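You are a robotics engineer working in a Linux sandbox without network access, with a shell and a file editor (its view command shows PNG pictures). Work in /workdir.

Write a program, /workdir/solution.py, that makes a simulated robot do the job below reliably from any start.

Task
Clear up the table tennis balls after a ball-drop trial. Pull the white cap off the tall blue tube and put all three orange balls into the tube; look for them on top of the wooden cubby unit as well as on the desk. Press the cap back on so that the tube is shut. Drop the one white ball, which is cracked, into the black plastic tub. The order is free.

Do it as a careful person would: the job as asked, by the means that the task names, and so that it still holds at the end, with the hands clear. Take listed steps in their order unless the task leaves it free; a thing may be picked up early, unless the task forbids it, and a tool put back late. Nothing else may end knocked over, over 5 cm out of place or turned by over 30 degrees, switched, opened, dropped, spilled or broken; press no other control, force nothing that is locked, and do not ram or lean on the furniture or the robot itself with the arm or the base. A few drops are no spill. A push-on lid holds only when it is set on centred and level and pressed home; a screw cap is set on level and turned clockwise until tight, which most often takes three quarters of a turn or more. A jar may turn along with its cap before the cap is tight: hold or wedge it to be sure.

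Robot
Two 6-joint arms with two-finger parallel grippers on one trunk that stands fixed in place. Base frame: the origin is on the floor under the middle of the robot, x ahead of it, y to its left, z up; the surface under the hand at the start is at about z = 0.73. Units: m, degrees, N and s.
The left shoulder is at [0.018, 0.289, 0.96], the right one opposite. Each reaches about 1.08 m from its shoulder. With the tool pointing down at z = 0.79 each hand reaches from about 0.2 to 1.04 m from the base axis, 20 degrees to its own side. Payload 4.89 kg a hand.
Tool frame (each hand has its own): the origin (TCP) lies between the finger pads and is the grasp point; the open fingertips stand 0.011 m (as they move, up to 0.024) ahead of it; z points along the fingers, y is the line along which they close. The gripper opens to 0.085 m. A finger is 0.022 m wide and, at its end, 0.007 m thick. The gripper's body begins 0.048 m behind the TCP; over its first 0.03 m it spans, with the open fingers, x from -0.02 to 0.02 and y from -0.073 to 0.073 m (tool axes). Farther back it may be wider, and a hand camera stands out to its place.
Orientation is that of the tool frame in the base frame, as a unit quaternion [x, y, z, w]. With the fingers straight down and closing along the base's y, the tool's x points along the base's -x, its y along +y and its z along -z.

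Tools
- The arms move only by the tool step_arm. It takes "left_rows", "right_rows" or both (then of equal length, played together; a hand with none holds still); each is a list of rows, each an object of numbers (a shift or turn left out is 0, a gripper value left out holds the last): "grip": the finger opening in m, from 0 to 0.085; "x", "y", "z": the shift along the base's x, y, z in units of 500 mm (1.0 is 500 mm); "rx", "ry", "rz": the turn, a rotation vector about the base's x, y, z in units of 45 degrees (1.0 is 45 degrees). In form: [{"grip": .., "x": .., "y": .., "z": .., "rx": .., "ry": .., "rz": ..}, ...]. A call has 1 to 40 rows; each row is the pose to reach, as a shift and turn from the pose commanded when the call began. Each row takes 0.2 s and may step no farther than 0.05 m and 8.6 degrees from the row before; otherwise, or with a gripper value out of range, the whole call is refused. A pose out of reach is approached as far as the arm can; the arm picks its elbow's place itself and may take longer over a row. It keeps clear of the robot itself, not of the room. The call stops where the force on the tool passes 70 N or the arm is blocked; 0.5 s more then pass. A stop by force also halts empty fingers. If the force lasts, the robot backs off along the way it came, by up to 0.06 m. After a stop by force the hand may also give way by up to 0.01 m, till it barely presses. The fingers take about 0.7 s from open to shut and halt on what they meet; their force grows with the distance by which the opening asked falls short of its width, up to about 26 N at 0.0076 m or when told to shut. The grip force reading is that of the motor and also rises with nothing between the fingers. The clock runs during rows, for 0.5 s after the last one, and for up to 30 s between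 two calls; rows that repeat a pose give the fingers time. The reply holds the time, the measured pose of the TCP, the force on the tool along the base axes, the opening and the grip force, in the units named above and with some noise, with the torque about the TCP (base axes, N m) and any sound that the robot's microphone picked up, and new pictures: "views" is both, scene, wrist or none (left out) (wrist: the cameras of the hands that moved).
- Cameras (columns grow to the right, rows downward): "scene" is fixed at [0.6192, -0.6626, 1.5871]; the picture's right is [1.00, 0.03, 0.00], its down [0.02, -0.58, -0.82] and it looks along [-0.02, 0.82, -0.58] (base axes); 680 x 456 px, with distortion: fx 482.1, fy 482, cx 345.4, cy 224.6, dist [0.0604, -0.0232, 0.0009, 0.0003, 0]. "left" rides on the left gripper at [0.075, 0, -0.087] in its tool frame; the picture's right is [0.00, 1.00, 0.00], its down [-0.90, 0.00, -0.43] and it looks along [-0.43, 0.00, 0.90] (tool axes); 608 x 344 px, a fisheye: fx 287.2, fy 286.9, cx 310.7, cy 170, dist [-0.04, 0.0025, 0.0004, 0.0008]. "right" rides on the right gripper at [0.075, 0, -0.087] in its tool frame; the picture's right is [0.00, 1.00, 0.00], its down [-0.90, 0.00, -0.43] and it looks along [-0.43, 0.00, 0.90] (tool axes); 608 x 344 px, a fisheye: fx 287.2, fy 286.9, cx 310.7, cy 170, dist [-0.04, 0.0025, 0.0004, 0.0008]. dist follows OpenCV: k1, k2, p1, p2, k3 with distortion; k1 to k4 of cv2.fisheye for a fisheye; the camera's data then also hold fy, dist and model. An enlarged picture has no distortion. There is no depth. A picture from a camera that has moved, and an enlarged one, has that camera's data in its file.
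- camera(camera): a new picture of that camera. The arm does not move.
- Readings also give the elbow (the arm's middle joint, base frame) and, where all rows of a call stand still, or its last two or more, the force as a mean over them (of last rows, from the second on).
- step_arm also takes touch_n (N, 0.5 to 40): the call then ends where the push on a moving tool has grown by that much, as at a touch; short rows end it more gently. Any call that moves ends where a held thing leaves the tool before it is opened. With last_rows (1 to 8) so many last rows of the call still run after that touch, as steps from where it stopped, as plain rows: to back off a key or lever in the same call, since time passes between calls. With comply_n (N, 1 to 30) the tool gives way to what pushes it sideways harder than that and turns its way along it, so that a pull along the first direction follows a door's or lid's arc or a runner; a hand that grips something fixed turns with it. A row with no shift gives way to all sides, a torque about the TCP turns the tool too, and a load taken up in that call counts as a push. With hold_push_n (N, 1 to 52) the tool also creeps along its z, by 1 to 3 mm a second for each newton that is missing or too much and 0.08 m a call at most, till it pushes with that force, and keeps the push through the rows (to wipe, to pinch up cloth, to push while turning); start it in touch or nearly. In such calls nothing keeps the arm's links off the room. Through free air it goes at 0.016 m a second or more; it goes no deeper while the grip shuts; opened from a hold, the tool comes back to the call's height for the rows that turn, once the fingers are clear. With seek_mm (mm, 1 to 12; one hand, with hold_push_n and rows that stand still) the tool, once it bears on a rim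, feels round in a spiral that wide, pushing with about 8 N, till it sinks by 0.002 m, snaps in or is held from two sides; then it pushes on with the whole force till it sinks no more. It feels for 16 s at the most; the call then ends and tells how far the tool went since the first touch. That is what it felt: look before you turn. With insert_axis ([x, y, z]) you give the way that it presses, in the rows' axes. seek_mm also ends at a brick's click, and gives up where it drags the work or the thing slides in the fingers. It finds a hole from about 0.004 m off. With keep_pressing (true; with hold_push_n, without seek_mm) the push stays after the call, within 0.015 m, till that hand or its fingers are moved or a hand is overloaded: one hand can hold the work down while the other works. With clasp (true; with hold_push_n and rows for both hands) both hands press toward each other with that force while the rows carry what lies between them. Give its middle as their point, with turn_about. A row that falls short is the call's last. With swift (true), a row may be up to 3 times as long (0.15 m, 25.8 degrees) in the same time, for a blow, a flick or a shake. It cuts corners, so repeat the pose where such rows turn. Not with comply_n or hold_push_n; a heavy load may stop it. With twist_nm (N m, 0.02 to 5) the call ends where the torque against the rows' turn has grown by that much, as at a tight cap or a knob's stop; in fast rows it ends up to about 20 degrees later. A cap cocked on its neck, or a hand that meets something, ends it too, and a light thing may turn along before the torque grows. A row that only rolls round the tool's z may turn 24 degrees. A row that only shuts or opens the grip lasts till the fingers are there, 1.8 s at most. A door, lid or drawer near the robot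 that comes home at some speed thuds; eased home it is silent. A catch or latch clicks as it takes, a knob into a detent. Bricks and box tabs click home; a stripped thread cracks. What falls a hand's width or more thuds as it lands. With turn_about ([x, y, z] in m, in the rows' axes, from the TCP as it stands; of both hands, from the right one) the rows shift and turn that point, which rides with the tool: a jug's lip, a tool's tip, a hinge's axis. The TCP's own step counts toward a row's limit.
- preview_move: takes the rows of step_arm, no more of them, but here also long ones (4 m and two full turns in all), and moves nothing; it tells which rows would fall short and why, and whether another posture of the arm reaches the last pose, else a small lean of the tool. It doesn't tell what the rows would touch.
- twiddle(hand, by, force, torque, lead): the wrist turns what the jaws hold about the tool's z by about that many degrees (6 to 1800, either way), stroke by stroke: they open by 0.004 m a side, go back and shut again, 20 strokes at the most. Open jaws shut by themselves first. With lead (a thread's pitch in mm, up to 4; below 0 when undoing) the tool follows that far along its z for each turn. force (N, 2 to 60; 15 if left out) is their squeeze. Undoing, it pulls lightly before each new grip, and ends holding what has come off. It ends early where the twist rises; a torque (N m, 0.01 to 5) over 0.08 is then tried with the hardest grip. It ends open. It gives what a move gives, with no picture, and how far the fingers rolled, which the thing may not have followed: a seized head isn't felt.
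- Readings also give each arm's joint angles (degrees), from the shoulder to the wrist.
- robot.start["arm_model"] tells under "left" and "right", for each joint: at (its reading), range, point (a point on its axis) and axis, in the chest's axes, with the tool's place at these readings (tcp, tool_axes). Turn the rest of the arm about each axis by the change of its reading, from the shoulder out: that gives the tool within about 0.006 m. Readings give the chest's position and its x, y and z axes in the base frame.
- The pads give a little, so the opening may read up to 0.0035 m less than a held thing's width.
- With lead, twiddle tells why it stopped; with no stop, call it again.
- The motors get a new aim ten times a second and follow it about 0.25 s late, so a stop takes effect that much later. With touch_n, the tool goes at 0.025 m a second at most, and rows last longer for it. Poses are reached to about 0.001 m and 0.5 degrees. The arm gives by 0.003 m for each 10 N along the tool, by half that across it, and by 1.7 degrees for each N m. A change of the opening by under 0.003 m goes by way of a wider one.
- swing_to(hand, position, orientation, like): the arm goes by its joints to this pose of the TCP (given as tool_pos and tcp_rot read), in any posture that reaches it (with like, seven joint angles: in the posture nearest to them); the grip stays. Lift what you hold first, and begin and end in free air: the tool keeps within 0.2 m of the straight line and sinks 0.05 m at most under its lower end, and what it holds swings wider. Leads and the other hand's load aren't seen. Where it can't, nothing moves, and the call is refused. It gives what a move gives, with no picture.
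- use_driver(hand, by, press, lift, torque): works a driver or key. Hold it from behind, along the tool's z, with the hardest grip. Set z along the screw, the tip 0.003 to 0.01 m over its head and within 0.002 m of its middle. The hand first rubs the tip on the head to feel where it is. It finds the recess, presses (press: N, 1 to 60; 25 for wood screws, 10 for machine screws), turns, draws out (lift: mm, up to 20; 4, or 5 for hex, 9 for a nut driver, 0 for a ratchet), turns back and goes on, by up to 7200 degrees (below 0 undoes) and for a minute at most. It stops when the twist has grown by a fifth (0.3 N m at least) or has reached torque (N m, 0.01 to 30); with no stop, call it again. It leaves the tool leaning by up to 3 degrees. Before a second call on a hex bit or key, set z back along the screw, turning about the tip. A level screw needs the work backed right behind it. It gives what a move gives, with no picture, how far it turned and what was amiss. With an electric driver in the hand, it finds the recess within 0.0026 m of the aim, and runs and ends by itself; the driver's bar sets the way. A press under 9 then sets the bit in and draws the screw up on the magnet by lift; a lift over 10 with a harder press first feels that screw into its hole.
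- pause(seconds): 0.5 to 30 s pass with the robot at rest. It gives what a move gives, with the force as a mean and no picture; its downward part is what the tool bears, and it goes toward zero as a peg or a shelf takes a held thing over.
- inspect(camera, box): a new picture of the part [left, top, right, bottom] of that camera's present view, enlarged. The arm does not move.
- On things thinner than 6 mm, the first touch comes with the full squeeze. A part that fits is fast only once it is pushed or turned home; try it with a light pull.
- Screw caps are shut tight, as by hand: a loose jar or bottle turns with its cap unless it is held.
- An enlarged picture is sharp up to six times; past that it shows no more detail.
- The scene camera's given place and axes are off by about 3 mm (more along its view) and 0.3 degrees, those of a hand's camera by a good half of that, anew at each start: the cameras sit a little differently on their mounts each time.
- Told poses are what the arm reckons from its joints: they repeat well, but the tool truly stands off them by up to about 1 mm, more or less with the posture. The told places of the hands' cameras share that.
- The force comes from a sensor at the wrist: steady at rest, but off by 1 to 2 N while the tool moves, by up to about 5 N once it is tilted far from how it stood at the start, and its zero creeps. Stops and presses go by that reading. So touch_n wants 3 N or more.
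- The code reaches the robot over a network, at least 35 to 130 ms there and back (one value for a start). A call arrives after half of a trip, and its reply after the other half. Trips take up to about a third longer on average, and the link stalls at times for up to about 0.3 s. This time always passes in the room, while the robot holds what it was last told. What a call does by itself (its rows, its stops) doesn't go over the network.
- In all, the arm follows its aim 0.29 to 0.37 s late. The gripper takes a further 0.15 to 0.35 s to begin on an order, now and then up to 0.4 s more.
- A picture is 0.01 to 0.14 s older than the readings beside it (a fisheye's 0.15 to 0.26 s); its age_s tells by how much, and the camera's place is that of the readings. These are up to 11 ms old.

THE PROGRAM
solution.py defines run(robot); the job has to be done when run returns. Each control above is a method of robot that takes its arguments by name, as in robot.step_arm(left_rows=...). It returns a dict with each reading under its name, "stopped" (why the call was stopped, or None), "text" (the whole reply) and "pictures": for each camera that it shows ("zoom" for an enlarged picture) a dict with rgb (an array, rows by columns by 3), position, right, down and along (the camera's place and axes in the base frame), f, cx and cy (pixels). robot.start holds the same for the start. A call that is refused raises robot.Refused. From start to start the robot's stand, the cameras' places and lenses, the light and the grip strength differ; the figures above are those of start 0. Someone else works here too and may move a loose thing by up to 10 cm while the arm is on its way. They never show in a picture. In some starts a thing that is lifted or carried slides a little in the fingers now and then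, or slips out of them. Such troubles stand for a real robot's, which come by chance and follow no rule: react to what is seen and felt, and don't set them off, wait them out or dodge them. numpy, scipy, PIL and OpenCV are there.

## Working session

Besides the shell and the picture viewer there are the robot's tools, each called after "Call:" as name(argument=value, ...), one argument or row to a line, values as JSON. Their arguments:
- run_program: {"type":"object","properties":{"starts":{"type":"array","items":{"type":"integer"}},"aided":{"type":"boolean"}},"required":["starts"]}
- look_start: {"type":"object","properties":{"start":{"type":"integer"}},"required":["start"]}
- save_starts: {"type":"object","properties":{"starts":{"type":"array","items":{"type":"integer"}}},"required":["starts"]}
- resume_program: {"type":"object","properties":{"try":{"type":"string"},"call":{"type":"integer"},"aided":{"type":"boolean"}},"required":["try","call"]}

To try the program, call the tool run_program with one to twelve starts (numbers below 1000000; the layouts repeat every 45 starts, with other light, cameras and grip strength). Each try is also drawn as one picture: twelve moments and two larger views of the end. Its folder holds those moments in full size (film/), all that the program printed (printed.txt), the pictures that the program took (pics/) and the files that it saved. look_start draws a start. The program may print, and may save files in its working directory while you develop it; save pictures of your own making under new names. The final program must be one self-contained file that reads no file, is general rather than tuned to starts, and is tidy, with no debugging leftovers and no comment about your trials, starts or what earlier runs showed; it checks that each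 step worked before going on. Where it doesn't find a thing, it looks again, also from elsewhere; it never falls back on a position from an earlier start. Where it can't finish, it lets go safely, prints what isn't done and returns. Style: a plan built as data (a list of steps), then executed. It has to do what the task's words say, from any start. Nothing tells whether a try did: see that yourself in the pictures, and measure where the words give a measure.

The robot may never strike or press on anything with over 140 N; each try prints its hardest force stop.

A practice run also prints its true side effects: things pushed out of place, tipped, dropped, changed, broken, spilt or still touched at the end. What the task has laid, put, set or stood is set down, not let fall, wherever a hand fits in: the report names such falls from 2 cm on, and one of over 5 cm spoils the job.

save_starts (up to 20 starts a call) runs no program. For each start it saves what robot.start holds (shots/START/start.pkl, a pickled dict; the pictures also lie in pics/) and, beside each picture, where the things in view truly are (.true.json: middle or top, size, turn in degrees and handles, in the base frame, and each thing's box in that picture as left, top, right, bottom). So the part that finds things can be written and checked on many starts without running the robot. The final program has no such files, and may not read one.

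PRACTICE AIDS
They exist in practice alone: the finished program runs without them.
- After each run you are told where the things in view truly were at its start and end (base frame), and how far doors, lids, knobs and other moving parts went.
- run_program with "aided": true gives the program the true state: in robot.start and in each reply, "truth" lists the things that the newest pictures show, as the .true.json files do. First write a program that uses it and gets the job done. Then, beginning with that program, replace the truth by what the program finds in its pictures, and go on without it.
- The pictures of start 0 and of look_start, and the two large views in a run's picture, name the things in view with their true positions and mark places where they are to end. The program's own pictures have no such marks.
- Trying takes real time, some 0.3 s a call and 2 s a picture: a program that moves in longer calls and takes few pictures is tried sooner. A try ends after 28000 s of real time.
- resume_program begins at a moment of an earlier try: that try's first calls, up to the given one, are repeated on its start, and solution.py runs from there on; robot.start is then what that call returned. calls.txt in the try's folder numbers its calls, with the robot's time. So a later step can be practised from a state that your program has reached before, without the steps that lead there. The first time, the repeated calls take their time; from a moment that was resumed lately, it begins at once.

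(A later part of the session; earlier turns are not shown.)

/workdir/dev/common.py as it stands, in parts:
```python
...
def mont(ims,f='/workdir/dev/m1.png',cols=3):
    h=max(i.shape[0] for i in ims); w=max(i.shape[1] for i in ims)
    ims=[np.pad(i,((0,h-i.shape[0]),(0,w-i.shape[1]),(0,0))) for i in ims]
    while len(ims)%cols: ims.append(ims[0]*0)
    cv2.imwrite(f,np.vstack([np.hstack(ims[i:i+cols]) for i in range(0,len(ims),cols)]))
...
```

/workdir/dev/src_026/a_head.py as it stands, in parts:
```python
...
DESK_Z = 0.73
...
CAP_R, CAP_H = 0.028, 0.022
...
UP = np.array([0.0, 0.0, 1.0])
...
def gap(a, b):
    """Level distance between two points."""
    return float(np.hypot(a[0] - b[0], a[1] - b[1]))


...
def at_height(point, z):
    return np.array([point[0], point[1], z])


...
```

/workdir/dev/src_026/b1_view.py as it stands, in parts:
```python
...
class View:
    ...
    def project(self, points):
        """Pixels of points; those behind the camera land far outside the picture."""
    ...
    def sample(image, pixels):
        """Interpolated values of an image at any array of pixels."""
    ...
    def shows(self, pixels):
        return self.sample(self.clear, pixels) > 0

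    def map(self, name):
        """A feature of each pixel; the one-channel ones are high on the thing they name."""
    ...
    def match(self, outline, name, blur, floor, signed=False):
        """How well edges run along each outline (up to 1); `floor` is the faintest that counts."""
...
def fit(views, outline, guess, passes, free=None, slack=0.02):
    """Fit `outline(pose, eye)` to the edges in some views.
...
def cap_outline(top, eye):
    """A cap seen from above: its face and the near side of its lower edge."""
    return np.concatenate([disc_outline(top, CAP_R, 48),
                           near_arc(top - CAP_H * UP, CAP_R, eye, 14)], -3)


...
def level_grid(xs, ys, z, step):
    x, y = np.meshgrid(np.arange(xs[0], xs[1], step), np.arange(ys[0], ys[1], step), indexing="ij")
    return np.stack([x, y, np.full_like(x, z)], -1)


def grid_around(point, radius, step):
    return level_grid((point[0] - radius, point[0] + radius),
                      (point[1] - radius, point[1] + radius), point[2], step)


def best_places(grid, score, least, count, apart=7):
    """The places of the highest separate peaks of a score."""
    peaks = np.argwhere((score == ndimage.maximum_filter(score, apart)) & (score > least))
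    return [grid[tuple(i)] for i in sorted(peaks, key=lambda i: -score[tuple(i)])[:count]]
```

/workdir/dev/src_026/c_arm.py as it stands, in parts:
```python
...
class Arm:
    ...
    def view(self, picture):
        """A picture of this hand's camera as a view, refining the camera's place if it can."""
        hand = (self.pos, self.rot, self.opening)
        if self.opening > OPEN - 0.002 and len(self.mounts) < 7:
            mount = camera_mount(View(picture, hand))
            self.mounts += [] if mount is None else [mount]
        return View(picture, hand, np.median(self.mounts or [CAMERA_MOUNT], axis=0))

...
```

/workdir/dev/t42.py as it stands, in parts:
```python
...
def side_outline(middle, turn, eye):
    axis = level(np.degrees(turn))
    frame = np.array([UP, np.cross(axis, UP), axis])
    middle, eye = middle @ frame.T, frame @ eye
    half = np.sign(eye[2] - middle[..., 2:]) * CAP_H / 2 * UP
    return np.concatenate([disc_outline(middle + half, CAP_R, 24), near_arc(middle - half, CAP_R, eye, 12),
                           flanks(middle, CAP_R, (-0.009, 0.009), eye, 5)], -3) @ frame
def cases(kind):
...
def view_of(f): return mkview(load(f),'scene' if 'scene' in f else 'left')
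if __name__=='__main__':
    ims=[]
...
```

View /workdir/dev/m1.png

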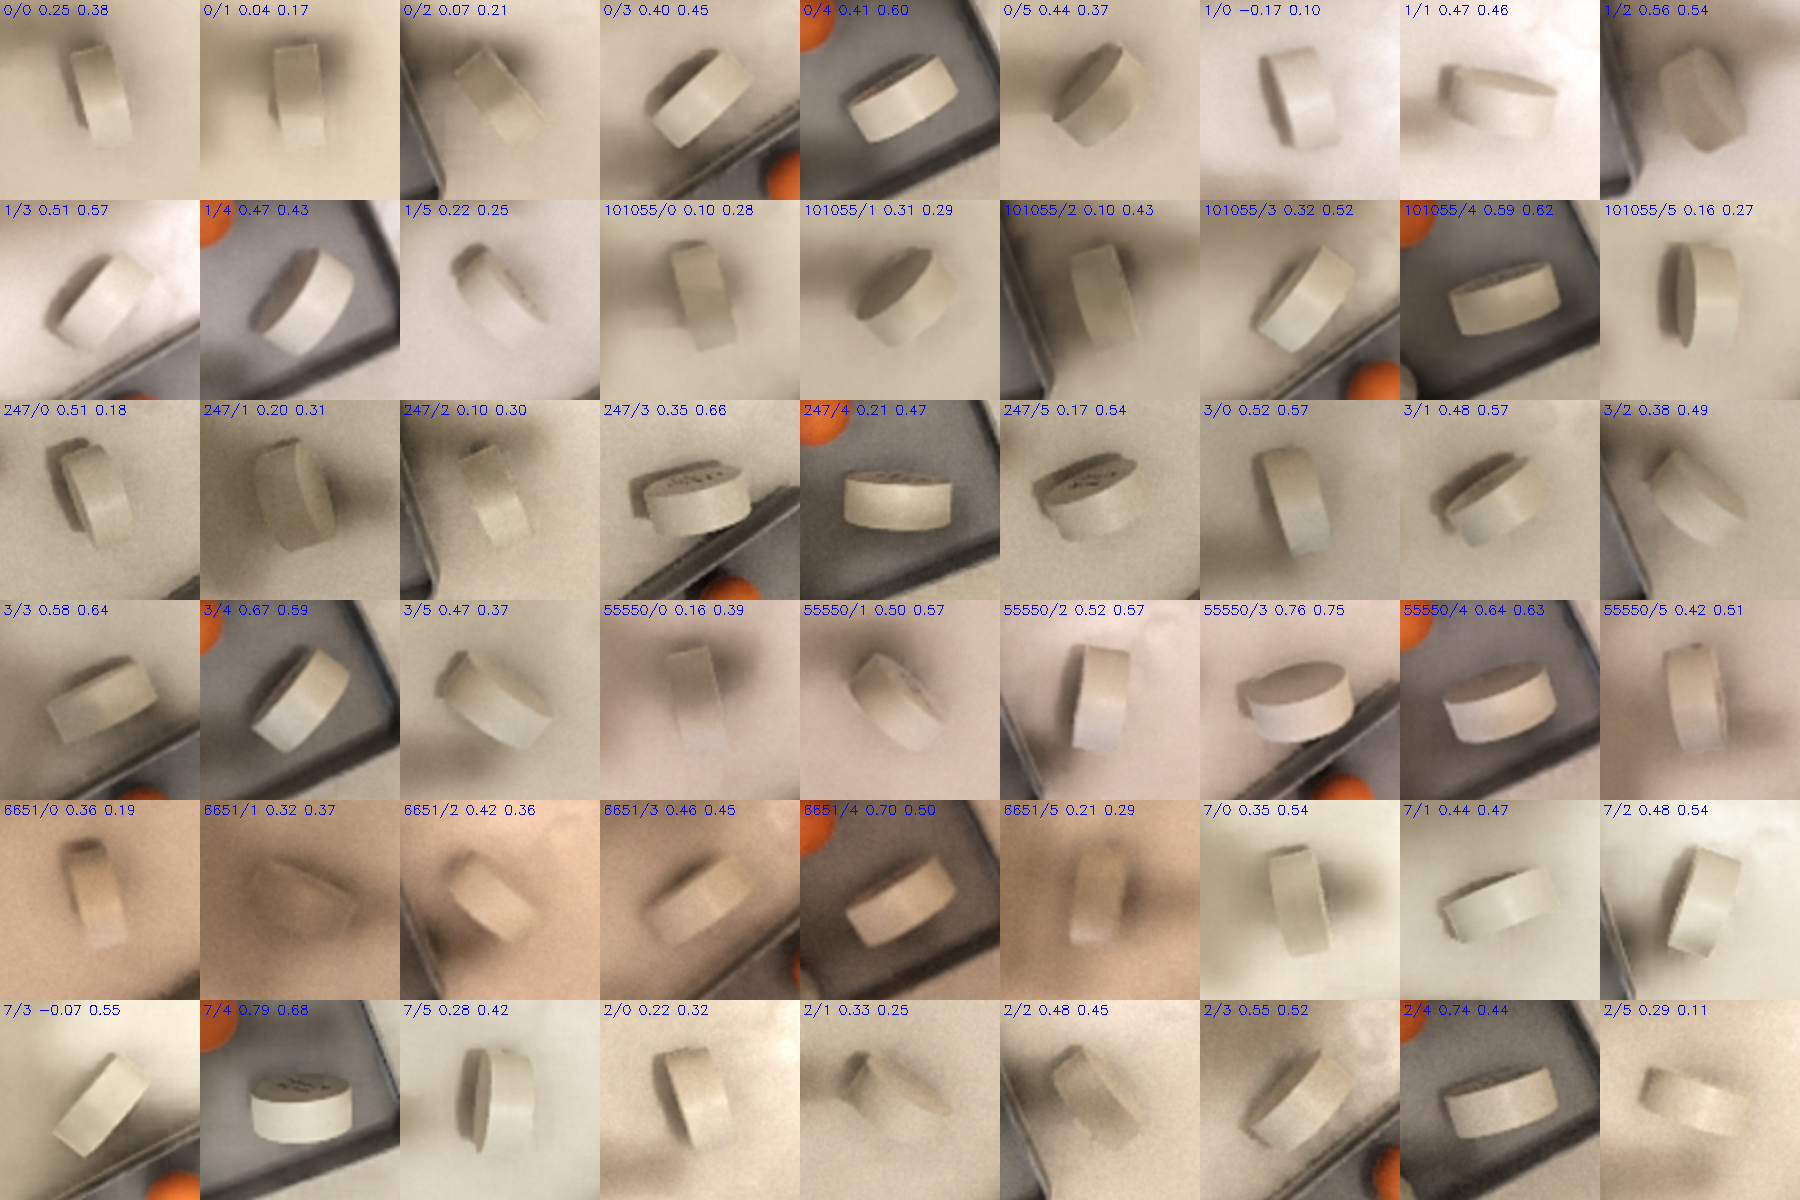

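```bash
cd /workdir && cat > dev/t43.py <<'E'
__name__='x'
exec(open('/workdir/dev/t42.py').read())
__name__='__main__'
from multiprocessing import Pool
def whitish(view, points):
    """Whether points look about as pale and colourless as the desk."""
    tone=view.map('tone')
    desk=np.percentile(tone[view.clear>0][view.map('light')[view.clear>0]>np.percentile(view.map('light')[view.clear>0],70)],50,axis=0)
    change=view.sample(tone,view.project(points))-desk
    return change
def cands(view,near,span,name='fine',blur=0.7,floor=0.002,K=6):
    grid = grid_around(at_height(near,DESK_Z+CAP_R+0.001), span, 1.5 * np.linalg.norm(near - view.origin) / view.focal[0])
    turns=np.radians(np.arange(0,180,10))
    ch=whitish(view,grid)
    pale=ndimage.minimum_filter((np.ptp(ch,axis=-1)<0.25)&(ch.mean(-1)>-0.9),3)
    scores=np.zeros((len(turns),)+grid.shape[:2])
    for i,t in enumerate(turns): scores[i][pale]=view.match(side_outline(grid[pale],t,view.origin),name,blur,floor)
    full=np.concatenate([grid,turns[scores.argmax(0)][...,None]],-1); best=scores.max(0)
    out=[]
    for g in best_places(full,best,0.2,K,apart=9):
        pose,on=fit([view],lambda p,e:side_outline(p[:3],p[3],e),g,[('tone',3,0.012),('tone',2,0.012)],free=(0,1,3),slack=(0.01,0.01,0.01,0.3))
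        o=side_outline(pose[:3],pose[3],view.origin); parts=[view.match(x,'fine',0.7,0.002) for x in np.split(o,[6,18,24,36,41])]
        out.append((g,pose,on,float(view.match(side_outline(g[:3],g[3],view.origin),name,blur,floor)),float(view.match(o,'fine',0.7,0.002)),float(view.match(o,'light',0.5,0.006))))
    return out
def one(case):
    name,fs,c,h=case; v=view_of(fs[0]); t=time.time()
    lead=at_height(v.hand[0],DESK_Z+CAP_H); r=cands(v,lead,SPAN)
    good=[x for x in r if gap(x[1],c)<0.009]; bad=[x for x in r if gap(x[1],c)>0.03]
    f=lambda x:'on%.2f c%.2f f%.2f l%.2f'%x[2:]
    dh=lambda x:(np.degrees(x[1][3]-h)+90)%180-90
    return '%-9s %.1fs '%(name,time.time()-t)+('rank %d err %.1f dh %3.0f %s'%([id(x) for x in r].index(id(good[0])),1000*gap(good[0][1],c),dh(good[0]),f(good[0])) if good else 'MISS')+' | '+' ; '.join(f(x)+' '+str(x[1][:2].round(2)) for x in sorted(bad,key=lambda x:-x[2]-x[4])[:2])
SPAN=0.13 if sys.argv[1]=='near' else 0.025
with Pool(2) as p:
    for r in p.map(one,cases(sys.argv[1])): print(r)
E
python3 dev/t43.py near
```

```text
0/0       10.0s rank 0 err 3.8 dh   2 on0.57 c0.53 f0.51 l0.53 | on0.39 c0.34 f0.32 l0.38 [0.47 0.12] ; on0.42 c0.34 f0.23 l0.26 [0.41 0.15]
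0/1       9.1s rank 0 err 3.1 dh   0 on0.66 c0.53 f0.57 l0.37 | on0.30 c0.29 f0.35 l0.03 [0.29 0.08] ; on0.33 c0.29 f0.20 l0.23 [0.3  0.02]
0/2       7.5s rank 3 err 2.3 dh  -4 on0.40 c0.47 f0.36 l0.08 | on0.65 c0.51 f0.47 l0.45 [0.58 0.11] ; on0.64 c0.52 f0.47 l0.51 [0.58 0.13]
0/3       8.5s rank 0 err 7.8 dh   3 on0.52 c0.67 f0.47 l0.45 | on0.62 c0.52 f0.44 l0.42 [0.69 0.01] ; on0.50 c0.58 f0.47 l0.47 [ 0.69 -0.  ]
0/4       6.7s rank 0 err 1.8 dh  -2 on0.53 c0.77 f0.78 l0.46 | on0.54 c0.65 f0.51 l0.45 [0.58 0.13] ; on0.50 c0.50 f0.47 l0.27 [0.71 0.02]
0/5       9.2s rank 0 err 3.8 dh   8 on0.57 c0.49 f0.43 l0.41 | on0.23 c0.28 f0.28 l0.21 [0.31 0.04] ; on0.13 c0.27 f0.27 l0.12 [0.31 0.02]
1/0       8.2s rank 0 err 3.4 dh   1 on0.70 c0.52 f0.57 l0.47 | on0.47 c0.41 f0.37 l0.15 [0.56 0.18] ; on0.38 c0.45 f0.42 l0.44 [0.6  0.23]
1/1       9.5s rank 0 err 5.6 dh  -5 on0.48 c0.61 f0.48 l0.53 | on0.42 c0.36 f0.30 l0.17 [0.53 0.06] ; on0.39 c0.28 f0.20 l0.14 [0.51 0.07]
1/2       8.7s rank 0 err 2.2 dh  -1 on0.81 c0.65 f0.74 l0.70 | on0.71 c0.49 f0.41 l0.47 [0.51 0.35] ; on0.51 c0.48 f0.43 l0.29 [0.51 0.39]
1/3       9.7s rank 0 err 0.9 dh  -1 on0.55 c0.64 f0.61 l0.48 | on0.44 c0.58 f0.47 l0.48 [0.65 0.04] ; on0.50 c0.50 f0.30 l0.29 [0.65 0.06]
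1/4       7.1s rank 0 err 3.9 dh   2 on0.86 c0.77 f0.73 l0.71 | on0.65 c0.53 f0.49 l0.39 [0.53 0.17] ; on0.46 c0.49 f0.30 l0.37 [0.58 0.23]
1/5       9.7s rank 0 err 7.8 dh   1 on0.38 c0.46 f0.36 l0.19 | on0.36 c0.28 f0.18 l0.12 [0.51 0.08] ; on0.31 c0.30 f0.22 l0.17 [0.53 0.23]
101055/0  8.6s rank 0 err 4.9 dh   1 on0.75 c0.55 f0.64 l0.46 | on0.48 c0.36 f0.39 l0.32 [0.56 0.16] ; on0.51 c0.40 f0.30 l0.47 [0.57 0.18]
101055/1  9.5s rank 0 err 3.9 dh   1 on0.78 c0.55 f0.68 l0.62 | on0.35 c0.29 f0.24 l0.32 [ 0.5  -0.07] ; on0.23 c0.28 f0.19 l0.08 [0.51 0.05]
101055/2  8.6s rank 0 err 4.8 dh   2 on0.65 c0.57 f0.58 l0.24 | on0.39 c0.50 f0.50 l0.45 [0.58 0.31] ; on0.35 c0.49 f0.33 l0.39 [0.59 0.33]
101055/3  8.5s rank 0 err 3.6 dh   0 on0.80 c0.71 f0.76 l0.81 | on0.67 c0.54 f0.43 l0.43 [0.65 0.01] ; on0.47 c0.53 f0.43 l0.42 [ 0.65 -0.  ]
101055/4  7.3s rank 0 err 3.2 dh   5 on0.80 c0.73 f0.75 l0.79 | on0.69 c0.54 f0.50 l0.34 [0.6  0.16] ; on0.66 c0.56 f0.51 l0.46 [0.64 0.16]
101055/5  10.1s rank 1 err 3.6 dh   4 on0.55 c0.55 f0.54 l0.56 | on0.45 c0.29 f0.26 l0.16 [0.53 0.13] ; on0.44 c0.29 f0.21 l0.24 [ 0.53 -0.01]
247/0     9.9s rank 1 err 2.5 dh   1 on0.76 c0.52 f0.50 l0.49 | on0.11 c0.37 f0.32 l0.11 [0.43 0.14]
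247/1     9.9s rank 0 err 4.1 dh  -2 on0.80 c0.58 f0.58 l0.53 | on0.56 c0.42 f0.34 l0.26 [0.54 0.19] ; on0.32 c0.33 f0.32 l0.09 [0.5  0.15]
247/2     9.1s rank 3 err 2.4 dh  -0 on0.67 c0.43 f0.47 l0.36 | on0.80 c0.42 f0.33 l0.34 [0.51 0.38] ; on0.68 c0.53 f0.42 l0.35 [0.52 0.16]
247/3     8.6s rank 0 err 4.0 dh   2 on0.84 c0.66 f0.63 l0.75 | on0.50 c0.47 f0.26 l0.27 [0.57 0.04] ; on0.54 c0.46 f0.20 l0.18 [0.56 0.19]
247/4     7.4s rank 0 err 2.4 dh   4 on0.75 c0.65 f0.67 l0.42 | on0.61 c0.51 f0.51 l0.52 [0.6 0.2] ; on0.61 c0.57 f0.50 l0.56 [0.65 0.05]
247/5     10.4s rank 0 err 4.4 dh  -1 on0.62 c0.64 f0.48 l0.47 | on0.35 c0.37 f0.28 l0.24 [0.25 0.12] ; on0.34 c0.35 f0.26 l0.17 [0.26 0.05]
3/0       9.6s rank 0 err 0.8 dh   2 on0.77 c0.64 f0.64 l0.59 | on0.63 c0.37 f0.37 l0.33 [0.6  0.16] ; on0.48 c0.45 f0.40 l0.30 [0.6  0.18]
3/1       8.9s rank 0 err 3.4 dh   5 on0.61 c0.53 f0.54 l0.45 | on0.38 c0.31 f0.30 l0.13 [ 0.29 -0.02] ; on0.22 c0.35 f0.34 l0.17 [ 0.31 -0.05]
3/2       8.2s rank 0 err 1.9 dh   0 on0.62 c0.65 f0.60 l0.44 | on0.57 c0.54 f0.61 l0.42 [0.55 0.32] ; on0.55 c0.59 f0.48 l0.12 [0.55 0.31]
3/3       8.6s rank 0 err 1.2 dh   1 on0.60 c0.67 f0.56 l0.64 | on0.67 c0.57 f0.53 l0.53 [0.7 0. ] ; on0.63 c0.55 f0.52 l0.43 [0.63 0.16]
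3/4       7.4s rank 0 err 0.8 dh  -5 on0.54 c0.78 f0.66 l0.59 | on0.61 c0.53 f0.47 l0.32 [0.58 0.12] ; on0.53 c0.53 f0.42 l0.29 [0.57 0.15]
3/5       9.8s rank 0 err 1.6 dh  -1 on0.70 c0.57 f0.51 l0.53 | on0.35 c0.31 f0.21 l0.01 [0.56 0.12] ; on0.18 c0.32 f0.19 l0.16 [ 0.56 -0.06]
55550/0   9.5s rank 2 err 1.5 dh  -1 on0.52 c0.42 f0.52 l0.15 | on0.48 c0.42 f0.37 l0.29 [0.57 0.16] ; on0.53 c0.40 f0.29 l0.24 [0.56 0.16]
55550/1   9.9s rank 0 err 2.0 dh  -4 on0.53 c0.60 f0.59 l0.29 | on0.34 c0.32 f0.32 l0.25 [0.24 0.15] ; on0.34 c0.31 f0.18 l0.22 [0.24 0.04]
55550/2   7.7s rank 0 err 2.7 dh   1 on0.72 c0.59 f0.67 l0.51 | on0.42 c0.44 f0.43 l0.19 [0.53 0.12] ; on0.71 c0.49 f0.13 l0.35 [0.77 0.09]
55550/3   8.6s rank 0 err 0.7 dh   0 on0.76 c0.69 f0.75 l0.68 | on0.63 c0.47 f0.44 l0.38 [0.58 0.17] ; on0.64 c0.45 f0.38 l0.30 [0.58 0.15]
55550/4   7.4s rank 0 err 2.2 dh   1 on0.79 c0.78 f0.66 l0.65 | on0.77 c0.55 f0.56 l0.51 [0.63 0.  ] ; on0.59 c0.49 f0.52 l0.39 [0.61 0.18]
55550/5   8.7s rank 0 err 4.0 dh   2 on0.52 c0.53 f0.55 l0.36 | on0.70 c0.43 f0.41 l0.35 [0.57 0.16] ; on0.62 c0.39 f0.27 l0.19 [0.57 0.01]
6651/0    8.9s MISS | on0.50 c0.34 f0.24 l0.02 [0.51 0.09] ; on0.32 c0.38 f0.30 l0.14 [0.5 0.1]
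6651/1    8.3s rank 0 err 5.4 dh  -3 on0.52 c0.44 f0.29 l0.36 | on0.59 c0.41 f0.36 l0.40 [0.6  0.17] ; on0.65 c0.42 f0.28 l0.15 [0.55 0.14]
6651/2    7.8s rank 2 err 1.8 dh  -2 on0.54 c0.48 f0.40 l0.44 | on0.61 c0.48 f0.35 l0.32 [0.53 0.08] ; on0.47 c0.46 f0.44 l0.13 [0.66 0.13]
6651/3    8.4s rank 1 err 4.2 dh  -5 on0.64 c0.56 f0.54 l0.46 | on0.59 c0.56 f0.47 l0.44 [ 0.63 -0.  ] ; on0.48 c0.43 f0.28 l0.26 [0.63 0.01]
6651/4    7.2s rank 0 err 2.9 dh  -1 on0.64 c0.68 f0.84 l0.66 | on0.68 c0.53 f0.44 l0.36 [0.52 0.13] ; on0.47 c0.50 f0.50 l0.42 [0.61 0.15]
6651/5    9.0s rank 3 err 6.1 dh -25 on0.55 c0.43 f0.30 l0.12 | on0.67 c0.47 f0.48 l0.39 [0.6  0.16] ; on0.62 c0.47 f0.48 l0.38 [0.57 0.16]
7/0       9.2s rank 0 err 1.2 dh  -3 on0.59 c0.68 f0.63 l0.26 | on0.59 c0.44 f0.32 l0.30 [0.57 0.21] ; on0.49 c0.42 f0.40 l0.27 [0.57 0.19]
7/1       9.4s rank 0 err 0.6 dh   2 on0.68 c0.66 f0.58 l0.52 | on0.57 c0.37 f0.31 l0.15 [0.55 0.04] ; on0.13 c0.49 f0.23 l0.02 [ 0.54 -0.06]
7/2       7.8s rank 0 err 1.1 dh   1 on0.65 c0.59 f0.63 l0.53 | on0.67 c0.43 f0.33 l0.36 [0.58 0.21] ; on0.53 c0.51 f0.43 l0.44 [0.59 0.36]
7/3       7.9s rank 0 err 3.5 dh  -0 on0.72 c0.68 f0.73 l0.76 | on0.59 c0.53 f0.39 l0.53 [0.66 0.06] ; on0.52 c0.57 f0.46 l0.33 [0.66 0.04]
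7/4       8.2s rank 0 err 3.6 dh  -3 on0.74 c0.76 f0.72 l0.73 | on0.62 c0.52 f0.54 l0.31 [0.61 0.21] ; on0.62 c0.57 f0.53 l0.36 [0.63 0.21]
7/5       9.3s rank 0 err 3.0 dh   1 on0.50 c0.53 f0.51 l0.44 | on0.46 c0.36 f0.14 l0.04 [0.54 0.17] ; on0.31 c0.32 f0.26 l0.31 [0.4  0.12]
2/0       8.4s rank 0 err 1.3 dh   2 on0.61 c0.49 f0.42 l0.45 | on0.64 c0.46 f0.48 l0.41 [0.58 0.16] ; on0.50 c0.48 f0.27 l0.37 [0.58 0.18]
2/1       9.6s MISS | on0.41 c0.37 f0.36 l0.30 [0.26 0.05] ; on0.39 c0.43 f0.35 l0.32 [ 0.51 -0.07]
2/2       8.0s rank 3 err 1.0 dh  -1 on0.71 c0.51 f0.60 l0.49 | on0.57 c0.47 f0.35 l0.19 [0.53 0.12] ; on0.49 c0.51 f0.34 l0.38 [0.53 0.07]
2/3       8.2s rank 0 err 1.1 dh   1 on0.66 c0.63 f0.60 l0.44 | on0.64 c0.52 f0.42 l0.39 [0.65 0.01] ; on0.51 c0.52 f0.49 l0.42 [ 0.63 -0.  ]
2/4       6.8s rank 0 err 1.1 dh  -1 on0.89 c0.72 f0.78 l0.81 | on0.66 c0.47 f0.65 l0.36 [0.53 0.13] ; on0.66 c0.47 f0.44 l0.34 [0.62 0.15]
2/5       8.9s rank 1 err 4.4 dh  -2 on0.58 c0.48 f0.42 l0.38 | on0.53 c0.40 f0.33 l0.39 [0.59 0.16] ; on0.36 c0.44 f0.45 l0.23 [0.58 0.18]
```

```bash
cd /workdir && cat > dev/t44.py <<'E'
__name__='x'
exec(open('/workdir/dev/t42.py').read())
__name__='__main__'
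from multiprocessing import Pool
def pale(view):
    """Pixels about as light and as colourless as the desk."""
    tone,light=view.map('tone'),view.map('light')
    change=tone-np.median(tone[(view.clear>0)&(light>np.percentile(light[view.clear>0],70))],axis=0)
    return ((np.ptp(change,axis=-1)<0.2)&(change.mean(-1)>-0.75)).astype(np.float32)
def outline(middle,turn,eye):
    return cap_outline(middle+(CAP_H-CAP_R)*UP,eye) if turn is None else side_outline(middle,turn,eye)
def joint(views,grid,K=5):
    P=[pale(v) for v in views]
    shown=np.array([v.shows(v.project(grid)) for v in views])
    busy=[]
    for v,p in zip(views,P):
        size=int(0.05*v.focal[0]/np.linalg.norm(grid.mean((0,1))-v.origin))|1
        e=cv2.blur(np.minimum(np.abs(v.map('fine')),0.02),(size,size)); px=v.project(grid)
        busy.append((v.sample(e,px)>BUSY*np.percentile(e[v.clear>0],10))&(v.sample(cv2.blur(p,(size//3|1,)*2),px)>0.8))
    keep=(np.array(busy)&shown).sum(0)>=min(2,len(views))
    turns=[None,*np.radians(np.arange(0,180,15))]
    scores=np.zeros((len(turns),)+grid.shape[:2]); pts=grid[keep]
    for i,t in enumerate(turns):
        for v,p,s in zip(views,P,shown):
            o=outline(pts,t,v.origin); px=v.project(o.mean(-2)); mid=px.mean(-2,keepdims=True)
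            inner=v.sample(p,mid+0.7*(px-mid)).mean(-1)
            scores[i][keep]+=np.maximum(v.match(o,'fine',0.7,0.002),0)**2*inner**3*s[keep]
    scores=np.sqrt(scores/np.maximum(shown.sum(0),min(3,len(views))))
    best=scores.max(0); full=np.concatenate([grid,scores.argmax(0)[...,None],best[...,None]],-1)
    return best_places(full,best,0.1,K,apart=15),keep.mean()
BUSY=1.25
def flats():
    out=[]
    for run in sorted(glob.glob('/workdir/runs/02[78]_*')):
        m=re.findall(r'^end \(array\(\[(.*?)\]\), (\d+)',open(run+'/log.txt').read(),re.M)
        if m: out.append((run.split('start')[-1]+'/flat'+m[0][1],sorted(glob.glob(run+'/rep_*_flat-far*.pkl')),np.array(m[0][0].split(','),float),None))
    return out
def one(case):
    name,fs,c,h=case; views=[view_of(f) for f in fs]; t=time.time()
    z=DESK_Z+CAP_R+0.001
    grid=level_grid((0.25,0.85),(-0.4,0.6),z,0.003) if MODE=='far' else grid_around(at_height(views[0].hand[0],z),0.13,0.002)
    r,keep=joint(views,grid)
    return '%-13s %.0fs keep %.2f '%(name,time.time()-t,keep)+' '.join(('**%.2f e%.0f %s**'%(x[4],1000*gap(x,c),'flat' if x[3]==0 else 'dh%.0f'%(((x[3]-1)*15-np.degrees(h or 0)+90)%180-90)) if gap(x,c)<0.02 else '%.2f(%.2f %.2f)'%(x[4],x[0],x[1])) for x in r)
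MODE=sys.argv[1]
if len(sys.argv)<3:
  with Pool(2) as p:
    for r in p.map(one,cases(MODE)+(flats() if MODE=='far' else [])): print(r)
E
python3 dev/t44.py near
```

```text
0/0           4s keep 0.61 **0.51 e2 dh7** 0.38(0.42 0.12) 0.37(0.46 0.12) 0.32(0.44 0.16) 0.28(0.30 0.07)
0/1           3s keep 0.52 **0.48 e3 dh2** 0.32(0.38 0.10) 0.29(0.31 0.08) 0.27(0.30 0.11) 0.26(0.43 0.10)
0/2           4s keep 0.57 0.47(0.63 0.31) **0.45 e7 dh-6** 0.44(0.57 0.11) 0.44(0.57 0.13) 0.39(0.64 0.34)
0/3           4s keep 0.56 **0.54 e2 dh8** 0.37(0.60 0.13) 0.35(0.67 0.15) 0.34(0.62 0.18) 0.33(0.56 0.10)
0/4           3s keep 0.48 **0.75 e2 dh-3** 0.37(0.69 0.18) 0.34(0.57 0.04) 0.34(0.70 0.14) 0.33(0.70 0.01)
0/5           3s keep 0.57 **0.45 e3 dh-4** 0.27(0.31 0.02) 0.26(0.31 0.09) 0.25(0.31 0.07) 0.24(0.31 -0.01)
1/0           3s keep 0.47 **0.58 e4 dh2** 0.47(0.58 0.23) 0.44(0.60 0.23) 0.44(0.57 0.19) 0.38(0.43 0.16)
1/1           3s keep 0.53 **0.53 e2 dh-2** 0.31(0.54 0.24) 0.29(0.40 0.26) 0.27(0.28 0.06) 0.25(0.37 0.19)
1/2           3s keep 0.57 **0.63 e2 dh-4** 0.47(0.52 0.32) 0.46(0.59 0.37) 0.36(0.54 0.31) 0.35(0.64 0.19)
1/3           3s keep 0.59 **0.54 e3 flat** 0.46(0.65 0.05) 0.39(0.57 0.19) 0.34(0.45 0.15) 0.33(0.57 0.04)
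1/4           3s keep 0.52 **0.78 e3 dh2** 0.46(0.53 0.14) 0.43(0.53 0.12) 0.41(0.65 0.05) 0.41(0.53 0.07)
1/5           3s keep 0.55 **0.47 e9 dh-5** 0.30(0.53 0.23) 0.28(0.27 0.07) 0.25(0.51 0.30) 0.24(0.38 0.14)
101055/0      4s keep 0.55 **0.49 e9 dh-8** 0.43(0.57 0.19) 0.40(0.56 0.13) 0.40(0.57 0.16) 0.32(0.45 0.16)
101055/1      4s keep 0.59 **0.55 e3 dh-7** 0.25(0.28 -0.05) 0.25(0.26 -0.02) 0.24(0.51 -0.05) 0.24(0.26 0.01)
101055/2      3s keep 0.55 0.55(0.52 0.27) **0.55 e5 dh2** 0.53(0.59 0.31) 0.35(0.52 0.13) 0.34(0.63 0.15)
101055/3      4s keep 0.61 **0.78 e4 dh1** 0.41(0.65 0.00) 0.40(0.56 0.13) 0.39(0.48 0.08) 0.35(0.63 0.13)
101055/4      3s keep 0.48 **0.69 e7 dh-4** 0.51(0.62 0.19) 0.51(0.64 0.19) 0.50(0.60 0.16) 0.50(0.59 0.18)
101055/5      3s keep 0.53 **0.55 e5 dh7** 0.27(0.53 0.17) 0.25(0.52 -0.07) 0.24(0.45 -0.07) 0.22(0.28 -0.07)
247/0         3s keep 0.47 **0.53 e4 dh2** 0.37(0.42 0.15) 0.36(0.45 0.16) 0.33(0.27 0.06) 0.32(0.35 0.08)
247/1         2s keep 0.41 **0.48 e5 dh-6** 0.34(0.54 0.31) 0.32(0.37 0.18) 0.32(0.33 0.24) 0.31(0.31 0.20)
247/2         3s keep 0.49 0.49(0.52 0.15) 0.48(0.52 0.18) 0.47(0.58 0.35) **0.45 e2 dh7** 0.38(0.59 0.38)
247/3         3s keep 0.48 **0.61 e3 dh8** 0.42(0.56 0.18) 0.36(0.56 0.23) 0.33(0.58 0.23) 0.32(0.56 0.04)
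247/4         3s keep 0.42 **0.64 e2 dh-4** 0.53(0.65 0.23) 0.50(0.63 0.19) 0.48(0.60 0.20) 0.48(0.56 0.23)
247/5         3s keep 0.47 **0.56 e4 dh2** **0.38 e19 dh-28** 0.38(0.26 0.02) 0.38(0.26 0.12) 0.35(0.26 0.04)
3/0           3s keep 0.46 **0.49 e3 dh7** 0.42(0.60 0.18) 0.36(0.44 0.16) 0.35(0.44 0.10) 0.30(0.60 0.16)
3/1           3s keep 0.44 **0.56 e0 dh-2** 0.33(0.30 -0.08) 0.32(0.31 -0.05) 0.30(0.31 0.00) 0.29(0.30 0.04)
3/2           3s keep 0.55 **0.50 e2 dh-2** 0.38(0.64 0.31) 0.37(0.66 0.15) 0.36(0.69 0.16) 0.35(0.57 0.12)
3/3           3s keep 0.48 **0.59 e4 dh5** 0.53(0.67 0.15) 0.53(0.65 0.16) 0.53(0.62 0.16) 0.52(0.68 0.18)
3/4           3s keep 0.48 **0.65 e5 dh6** 0.42(0.69 0.18) 0.40(0.57 0.05) 0.37(0.57 0.01) 0.37(0.57 0.09)
3/5           3s keep 0.51 **0.50 e2 dh3** 0.29(0.57 0.17) 0.29(0.56 -0.06) 0.28(0.42 0.11) 0.28(0.33 -0.05)
55550/0       3s keep 0.52 0.48(0.56 0.14) **0.39 e4 dh-8** 0.31(0.41 0.15) 0.27(0.57 0.18) 0.26(0.44 0.16)
55550/1       3s keep 0.48 **0.63 e1 dh-1** 0.31(0.26 -0.00) 0.31(0.26 0.02) 0.28(0.26 -0.02) 0.28(0.25 0.14)
55550/2       3s keep 0.53 **0.63 e5 dh1** 0.44(0.62 0.18) 0.40(0.58 0.30) 0.40(0.52 0.09) 0.38(0.61 0.14)
55550/3       3s keep 0.41 **0.65 e3 dh8** 0.42(0.58 0.15) 0.41(0.58 0.18) 0.39(0.55 0.18) 0.38(0.56 0.13)
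55550/4       3s keep 0.46 **0.67 e4 dh-5** 0.54(0.62 0.18) 0.47(0.63 0.15) 0.44(0.65 0.14) 0.44(0.60 0.15)
55550/5       3s keep 0.47 **0.52 e5 dh1** 0.46(0.57 0.18) 0.43(0.59 0.18) 0.42(0.56 0.14) 0.36(0.57 0.16)
6651/0        3s keep 0.45 **0.51 e8 dh-8** 0.37(0.44 0.16) 0.32(0.26 0.12) 0.31(0.27 0.08) 0.31(0.52 0.26)
6651/1        3s keep 0.46 **0.49 e3 dh-5** 0.48(0.57 0.14) 0.34(0.48 0.32) 0.33(0.60 0.16) 0.30(0.37 0.11)
6651/2        3s keep 0.46 **0.45 e7 dh1** 0.42(0.59 0.30) 0.38(0.53 0.08) 0.37(0.58 0.16) 0.37(0.52 0.13)
6651/3        2s keep 0.43 **0.52 e4 dh4** 0.50(0.51 0.05) 0.39(0.53 -0.11) 0.38(0.45 0.05) 0.38(0.41 -0.10)
6651/4        3s keep 0.42 **0.61 e1 dh-4** 0.44(0.59 0.15) 0.42(0.62 0.16) 0.42(0.63 0.18) 0.40(0.52 -0.00)
6651/5        3s keep 0.43 0.47(0.59 0.16) 0.44(0.59 0.18) 0.40(0.56 0.19) **0.37 e3 dh-1** 0.35(0.50 0.09)
7/0           4s keep 0.61 **0.71 e1 dh2** 0.44(0.58 0.20) 0.42(0.57 0.18) 0.37(0.58 0.23) 0.24(0.58 0.32)
7/1           3s keep 0.47 **0.60 e4 dh-7** 0.39(0.36 0.10) 0.34(0.36 0.13) 0.26(0.55 0.18) 0.25(0.43 -0.03)
7/2           4s keep 0.57 **0.55 e1 dh6** 0.41(0.59 0.36) 0.37(0.65 0.26) 0.36(0.52 0.18) 0.35(0.64 0.24)
7/3           4s keep 0.58 **0.69 e7 dh-4** 0.50(0.59 0.23) 0.49(0.62 0.20) 0.46(0.65 0.23) 0.44(0.59 0.20)
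7/4           4s keep 0.59 0.63(0.63 0.21) 0.54(0.58 0.24) 0.53(0.61 0.21) **0.53 e4 dh4** 0.53(0.61 0.24)
7/5           4s keep 0.62 **0.55 e2 dh2** 0.30(0.54 0.22) 0.23(0.54 -0.01) 0.23(0.50 0.01) 0.23(0.49 0.12)
2/0           2s keep 0.41 0.45(0.58 0.15) 0.44(0.57 0.14) **0.43 e20 dh-8** 0.43(0.58 0.18) **0.39 e2 flat**
2/1           3s keep 0.45 0.39(0.27 -0.02) **0.37 e9 dh-11** 0.34(0.27 -0.06) 0.32(0.51 -0.05) 0.32(0.27 -0.00)
2/2           3s keep 0.51 **0.52 e7 dh-4** 0.52(0.58 0.30) 0.50(0.59 0.32) 0.44(0.52 0.07) 0.40(0.73 0.10)
2/3           3s keep 0.52 **0.60 e4 dh-7** 0.46(0.46 0.05) 0.45(0.49 0.09) 0.43(0.46 0.06) 0.41(0.54 -0.10)
2/4           3s keep 0.43 **0.75 e2 dh-4** 0.38(0.65 0.19) 0.38(0.52 0.08) 0.37(0.62 0.15) 0.36(0.72 0.10)
2/5           3s keep 0.43 **0.47 e6 dh-1** 0.42(0.56 0.14) 0.39(0.59 0.19) 0.36(0.56 0.18) 0.33(0.50 0.02)
```

```bash
cd /workdir && timeout 570 python3 dev/t44.py far
```

```text
(no output)
```

```bash
cd /workdir && cat > dev/t45.py <<'E'
import sys; _a=sys.argv; sys.argv=['','far','x']
exec(open('/workdir/dev/t44.py').read()); sys.argv=_a
def blob(views,grid,step):
    maps=[];shown=[]
    for v in views:
        p=cv2.erode(pale(v)*v.clear,np.ones((9,9)))
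        f=np.abs(v.map('fine')); noise=np.median(f[p>0])
        e=np.clip(f/noise-3,0,4)*p
        px=v.project(grid)
        maps.append(ndimage.gaussian_filter(v.sample(cv2.GaussianBlur(e,(0,0),1),px),0.016/step)); shown.append(ndimage.gaussian_filter(v.sample(p,px),0.016/step))
    maps,shown=np.array(maps),np.array(shown)
    return (np.sqrt(maps).sum(0)/np.maximum((shown>0.3).sum(0),2.5))**2,maps
def one(case):
    name,fs,c,h=case; views=[view_of(f) for f in fs]; t=time.time()
    if MODE=='far': views=[views[i] for i in IDX]
    z=DESK_Z+0.02; step=0.004
    grid=level_grid((0.25,0.85),(-0.4,0.6),z,step) if MODE=='far' else grid_around(at_height(views[0].hand[0],z),0.13,step)
    s,maps=blob(views,grid,step)
    r=best_places(np.concatenate([grid,s[...,None]],-1),s,0.02,5,apart=15)
    im=cv2.cvtColor(np.clip(np.sqrt(s)*200,0,255).astype(np.uint8),cv2.COLOR_GRAY2BGR); cv2.circle(im,tuple(((c-grid[0,0])[1::-1]/step).round().astype(int)),12,(0,255,0),1)
    return '%-13s %.1fs '%(name,time.time()-t)+' '.join(('**%.2f e%.0f**'%(x[3],1000*gap(x,c)) if gap(x,c)<0.035 else '%.2f(%.2f %.2f)'%(x[3],x[0],x[1])) for x in r),im
MODE=sys.argv[1]; IDX=eval(sys.argv[2]) if len(sys.argv)>2 else range(6)
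with Pool(2) as p:
    R=p.map(one,cases(MODE)+(flats() if MODE=='far' else []))
for r in R: print(r[0])
mont([r[1] for r in R],cols=7)
E
python3 dev/t45.py far
```

```text
0/0           0.3s 4.16(0.80 0.23) 3.88(0.67 -0.37) 3.62(0.68 0.00) 3.35(0.80 -0.35) 3.35(0.71 -0.33)
0/2           0.3s 4.10(0.67 -0.37) 3.89(0.80 0.23) 3.86(0.77 -0.35) 3.75(0.70 -0.33) 3.42(0.71 0.00)
0/3           0.3s 4.02(0.80 0.23) 3.93(0.67 -0.37) 3.80(0.79 -0.36) 3.57(0.75 -0.36) 3.49(0.71 0.01)
1/0           0.2s 3.47(0.65 0.03) 3.41(0.57 0.03) 3.34(0.51 -0.37) 3.18(0.82 -0.19) 3.15(0.69 -0.30)
1/2           0.2s 3.36(0.65 0.04) 3.35(0.51 -0.36) 3.34(0.56 0.03) 2.99(0.82 -0.19) 2.98(0.50 -0.26)
1/3           0.3s 3.77(0.65 0.04) 3.44(0.51 -0.38) 3.26(0.56 0.03) 3.04(0.82 -0.19) 2.96(0.53 0.15)
101055/0      0.3s 5.59(0.77 -0.35) 3.71(0.64 -0.38) 3.50(0.63 0.00) 3.34(0.79 -0.28) **2.76 e6**
101055/2      0.2s 6.69(0.76 -0.36) 4.21(0.64 -0.38) 3.59(0.64 0.00) 3.09(0.79 -0.25) 2.65(0.51 -0.32)
101055/3      0.2s 5.99(0.76 -0.36) 4.91(0.73 -0.36) 3.45(0.63 -0.00) 3.05(0.80 -0.24) 2.93(0.53 0.06)
247/0         0.2s 3.70(0.79 -0.21) 3.20(0.64 0.04) 2.56(0.50 -0.36) **2.47 e14** 2.34(0.51 -0.27)
247/2         0.2s 3.85(0.79 -0.22) 3.35(0.64 0.04) 3.07(0.51 -0.36) **2.51 e33** 2.40(0.75 -0.31)
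247/3         0.2s 3.52(0.80 -0.21) 3.24(0.64 0.04) 2.65(0.51 -0.37) 2.38(0.51 -0.27) 2.27(0.75 -0.30)
3/0           0.2s 5.34(0.77 -0.37) 3.73(0.69 -0.00) 3.04(0.71 -0.34) 2.92(0.60 -0.00) 2.88(0.85 -0.26)
3/2           0.2s 5.36(0.81 -0.37) 3.68(0.69 0.00) 3.08(0.59 -0.01) 2.80(0.85 -0.26) 2.67(0.80 0.16)
3/3           0.2s 5.72(0.80 -0.37) 4.78(0.76 -0.38) 3.07(0.69 -0.01) 2.98(0.60 -0.00) 2.86(0.59 0.05)
55550/0       0.2s 4.39(0.73 -0.37) 3.58(0.64 -0.00) 3.28(0.55 -0.24) 3.10(0.51 -0.33) 3.06(0.64 -0.40)
55550/2       0.2s 3.80(0.71 -0.37) 3.72(0.65 -0.00) 3.70(0.78 -0.34) 3.09(0.51 -0.33) 3.06(0.79 -0.25)
55550/3       0.2s 4.61(0.73 -0.37) 3.53(0.65 -0.01) 3.10(0.64 -0.38) 3.07(0.79 -0.26) 3.07(0.55 -0.24)
6651/0        0.2s 3.62(0.75 -0.36) 3.08(0.65 -0.01) 2.72(0.79 -0.27) 2.22(0.51 -0.32) 2.04(0.64 0.56)
6651/2        0.2s 3.16(0.74 -0.36) 2.77(0.66 -0.01) 2.48(0.79 -0.27) 2.30(0.63 -0.39) 2.26(0.51 -0.32)
6651/3        0.2s 2.96(0.74 -0.36) 2.82(0.66 -0.01) 2.74(0.58 0.16) 2.74(0.79 -0.27) 2.31(0.51 -0.32)
7/0           0.3s 4.18(0.73 -0.32) 3.38(0.67 0.04) 3.36(0.63 0.04) 3.30(0.51 -0.27) 3.28(0.51 -0.36)
7/2           0.2s 4.42(0.73 -0.31) 4.29(0.76 -0.31) 3.51(0.51 -0.27) 3.33(0.67 0.05) 3.13(0.51 -0.36)
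7/3           0.2s 4.54(0.74 -0.32) 3.57(0.67 0.05) 3.48(0.51 -0.27) 3.44(0.63 0.04) 3.24(0.53 0.12)
2/0           0.2s 2.86(0.64 -0.01) 2.82(0.79 -0.28) 2.41(0.55 -0.01) 2.35(0.73 -0.36) 2.22(0.56 -0.25)
2/2           0.2s **3.01 e33** 2.87(0.79 -0.25) 2.77(0.63 -0.01) 2.76(0.73 -0.36) 2.36(0.55 -0.01)
2/3           0.2s 2.85(0.79 -0.26) 2.84(0.67 -0.00) 2.83(0.63 -0.01) 2.66(0.73 -0.36) 2.23(0.56 -0.25)
0/flat180     0.2s 3.96(0.80 0.23) 3.64(0.68 0.00) 3.60(0.77 -0.36) 3.57(0.67 -0.36) 3.11(0.79 0.16)
1/flat180     0.2s 4.14(0.56 0.03) 3.76(0.51 -0.39) 3.60(0.51 -0.36) 3.48(0.65 0.04) 3.29(0.69 -0.30)
2/flat180     0.2s 3.01(0.78 -0.28) 2.35(0.65 0.00) 2.26(0.51 -0.33) 2.17(0.71 -0.37) 2.13(0.56 -0.23)
0/flat0       0.2s 3.98(0.80 0.23) 3.87(0.67 -0.37) 3.78(0.71 -0.33) 3.66(0.75 -0.36) 3.62(0.69 0.00)
1/flat0       0.2s 4.20(0.57 0.03) 3.86(0.65 0.04) 3.33(0.51 -0.38) 3.18(0.82 -0.19) **2.91 e7**
101055/flat180 0.2s 5.62(0.77 -0.34) 4.09(0.64 -0.38) 3.42(0.67 -0.03) 3.19(0.79 -0.26) 3.11(0.62 -0.03)
247/flat0     0.2s 3.58(0.80 -0.21) 3.19(0.64 0.04) **2.61 e5** 2.48(0.51 -0.37) 2.39(0.52 -0.26)
3/flat0       0.2s 5.63(0.81 -0.36) 5.05(0.77 -0.38) 3.83(0.72 -0.01) 3.41(0.71 -0.36) **3.08 e8**
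55550/flat180 0.2s 4.56(0.76 -0.36) 3.80(0.72 -0.37) 3.74(0.63 -0.00) 3.28(0.55 -0.24) 3.13(0.64 -0.38)
6651/flat180  0.2s 2.82(0.67 0.01) 2.58(0.76 -0.36) 2.51(0.57 0.17) 2.32(0.79 -0.28) 2.17(0.65 0.57)
```

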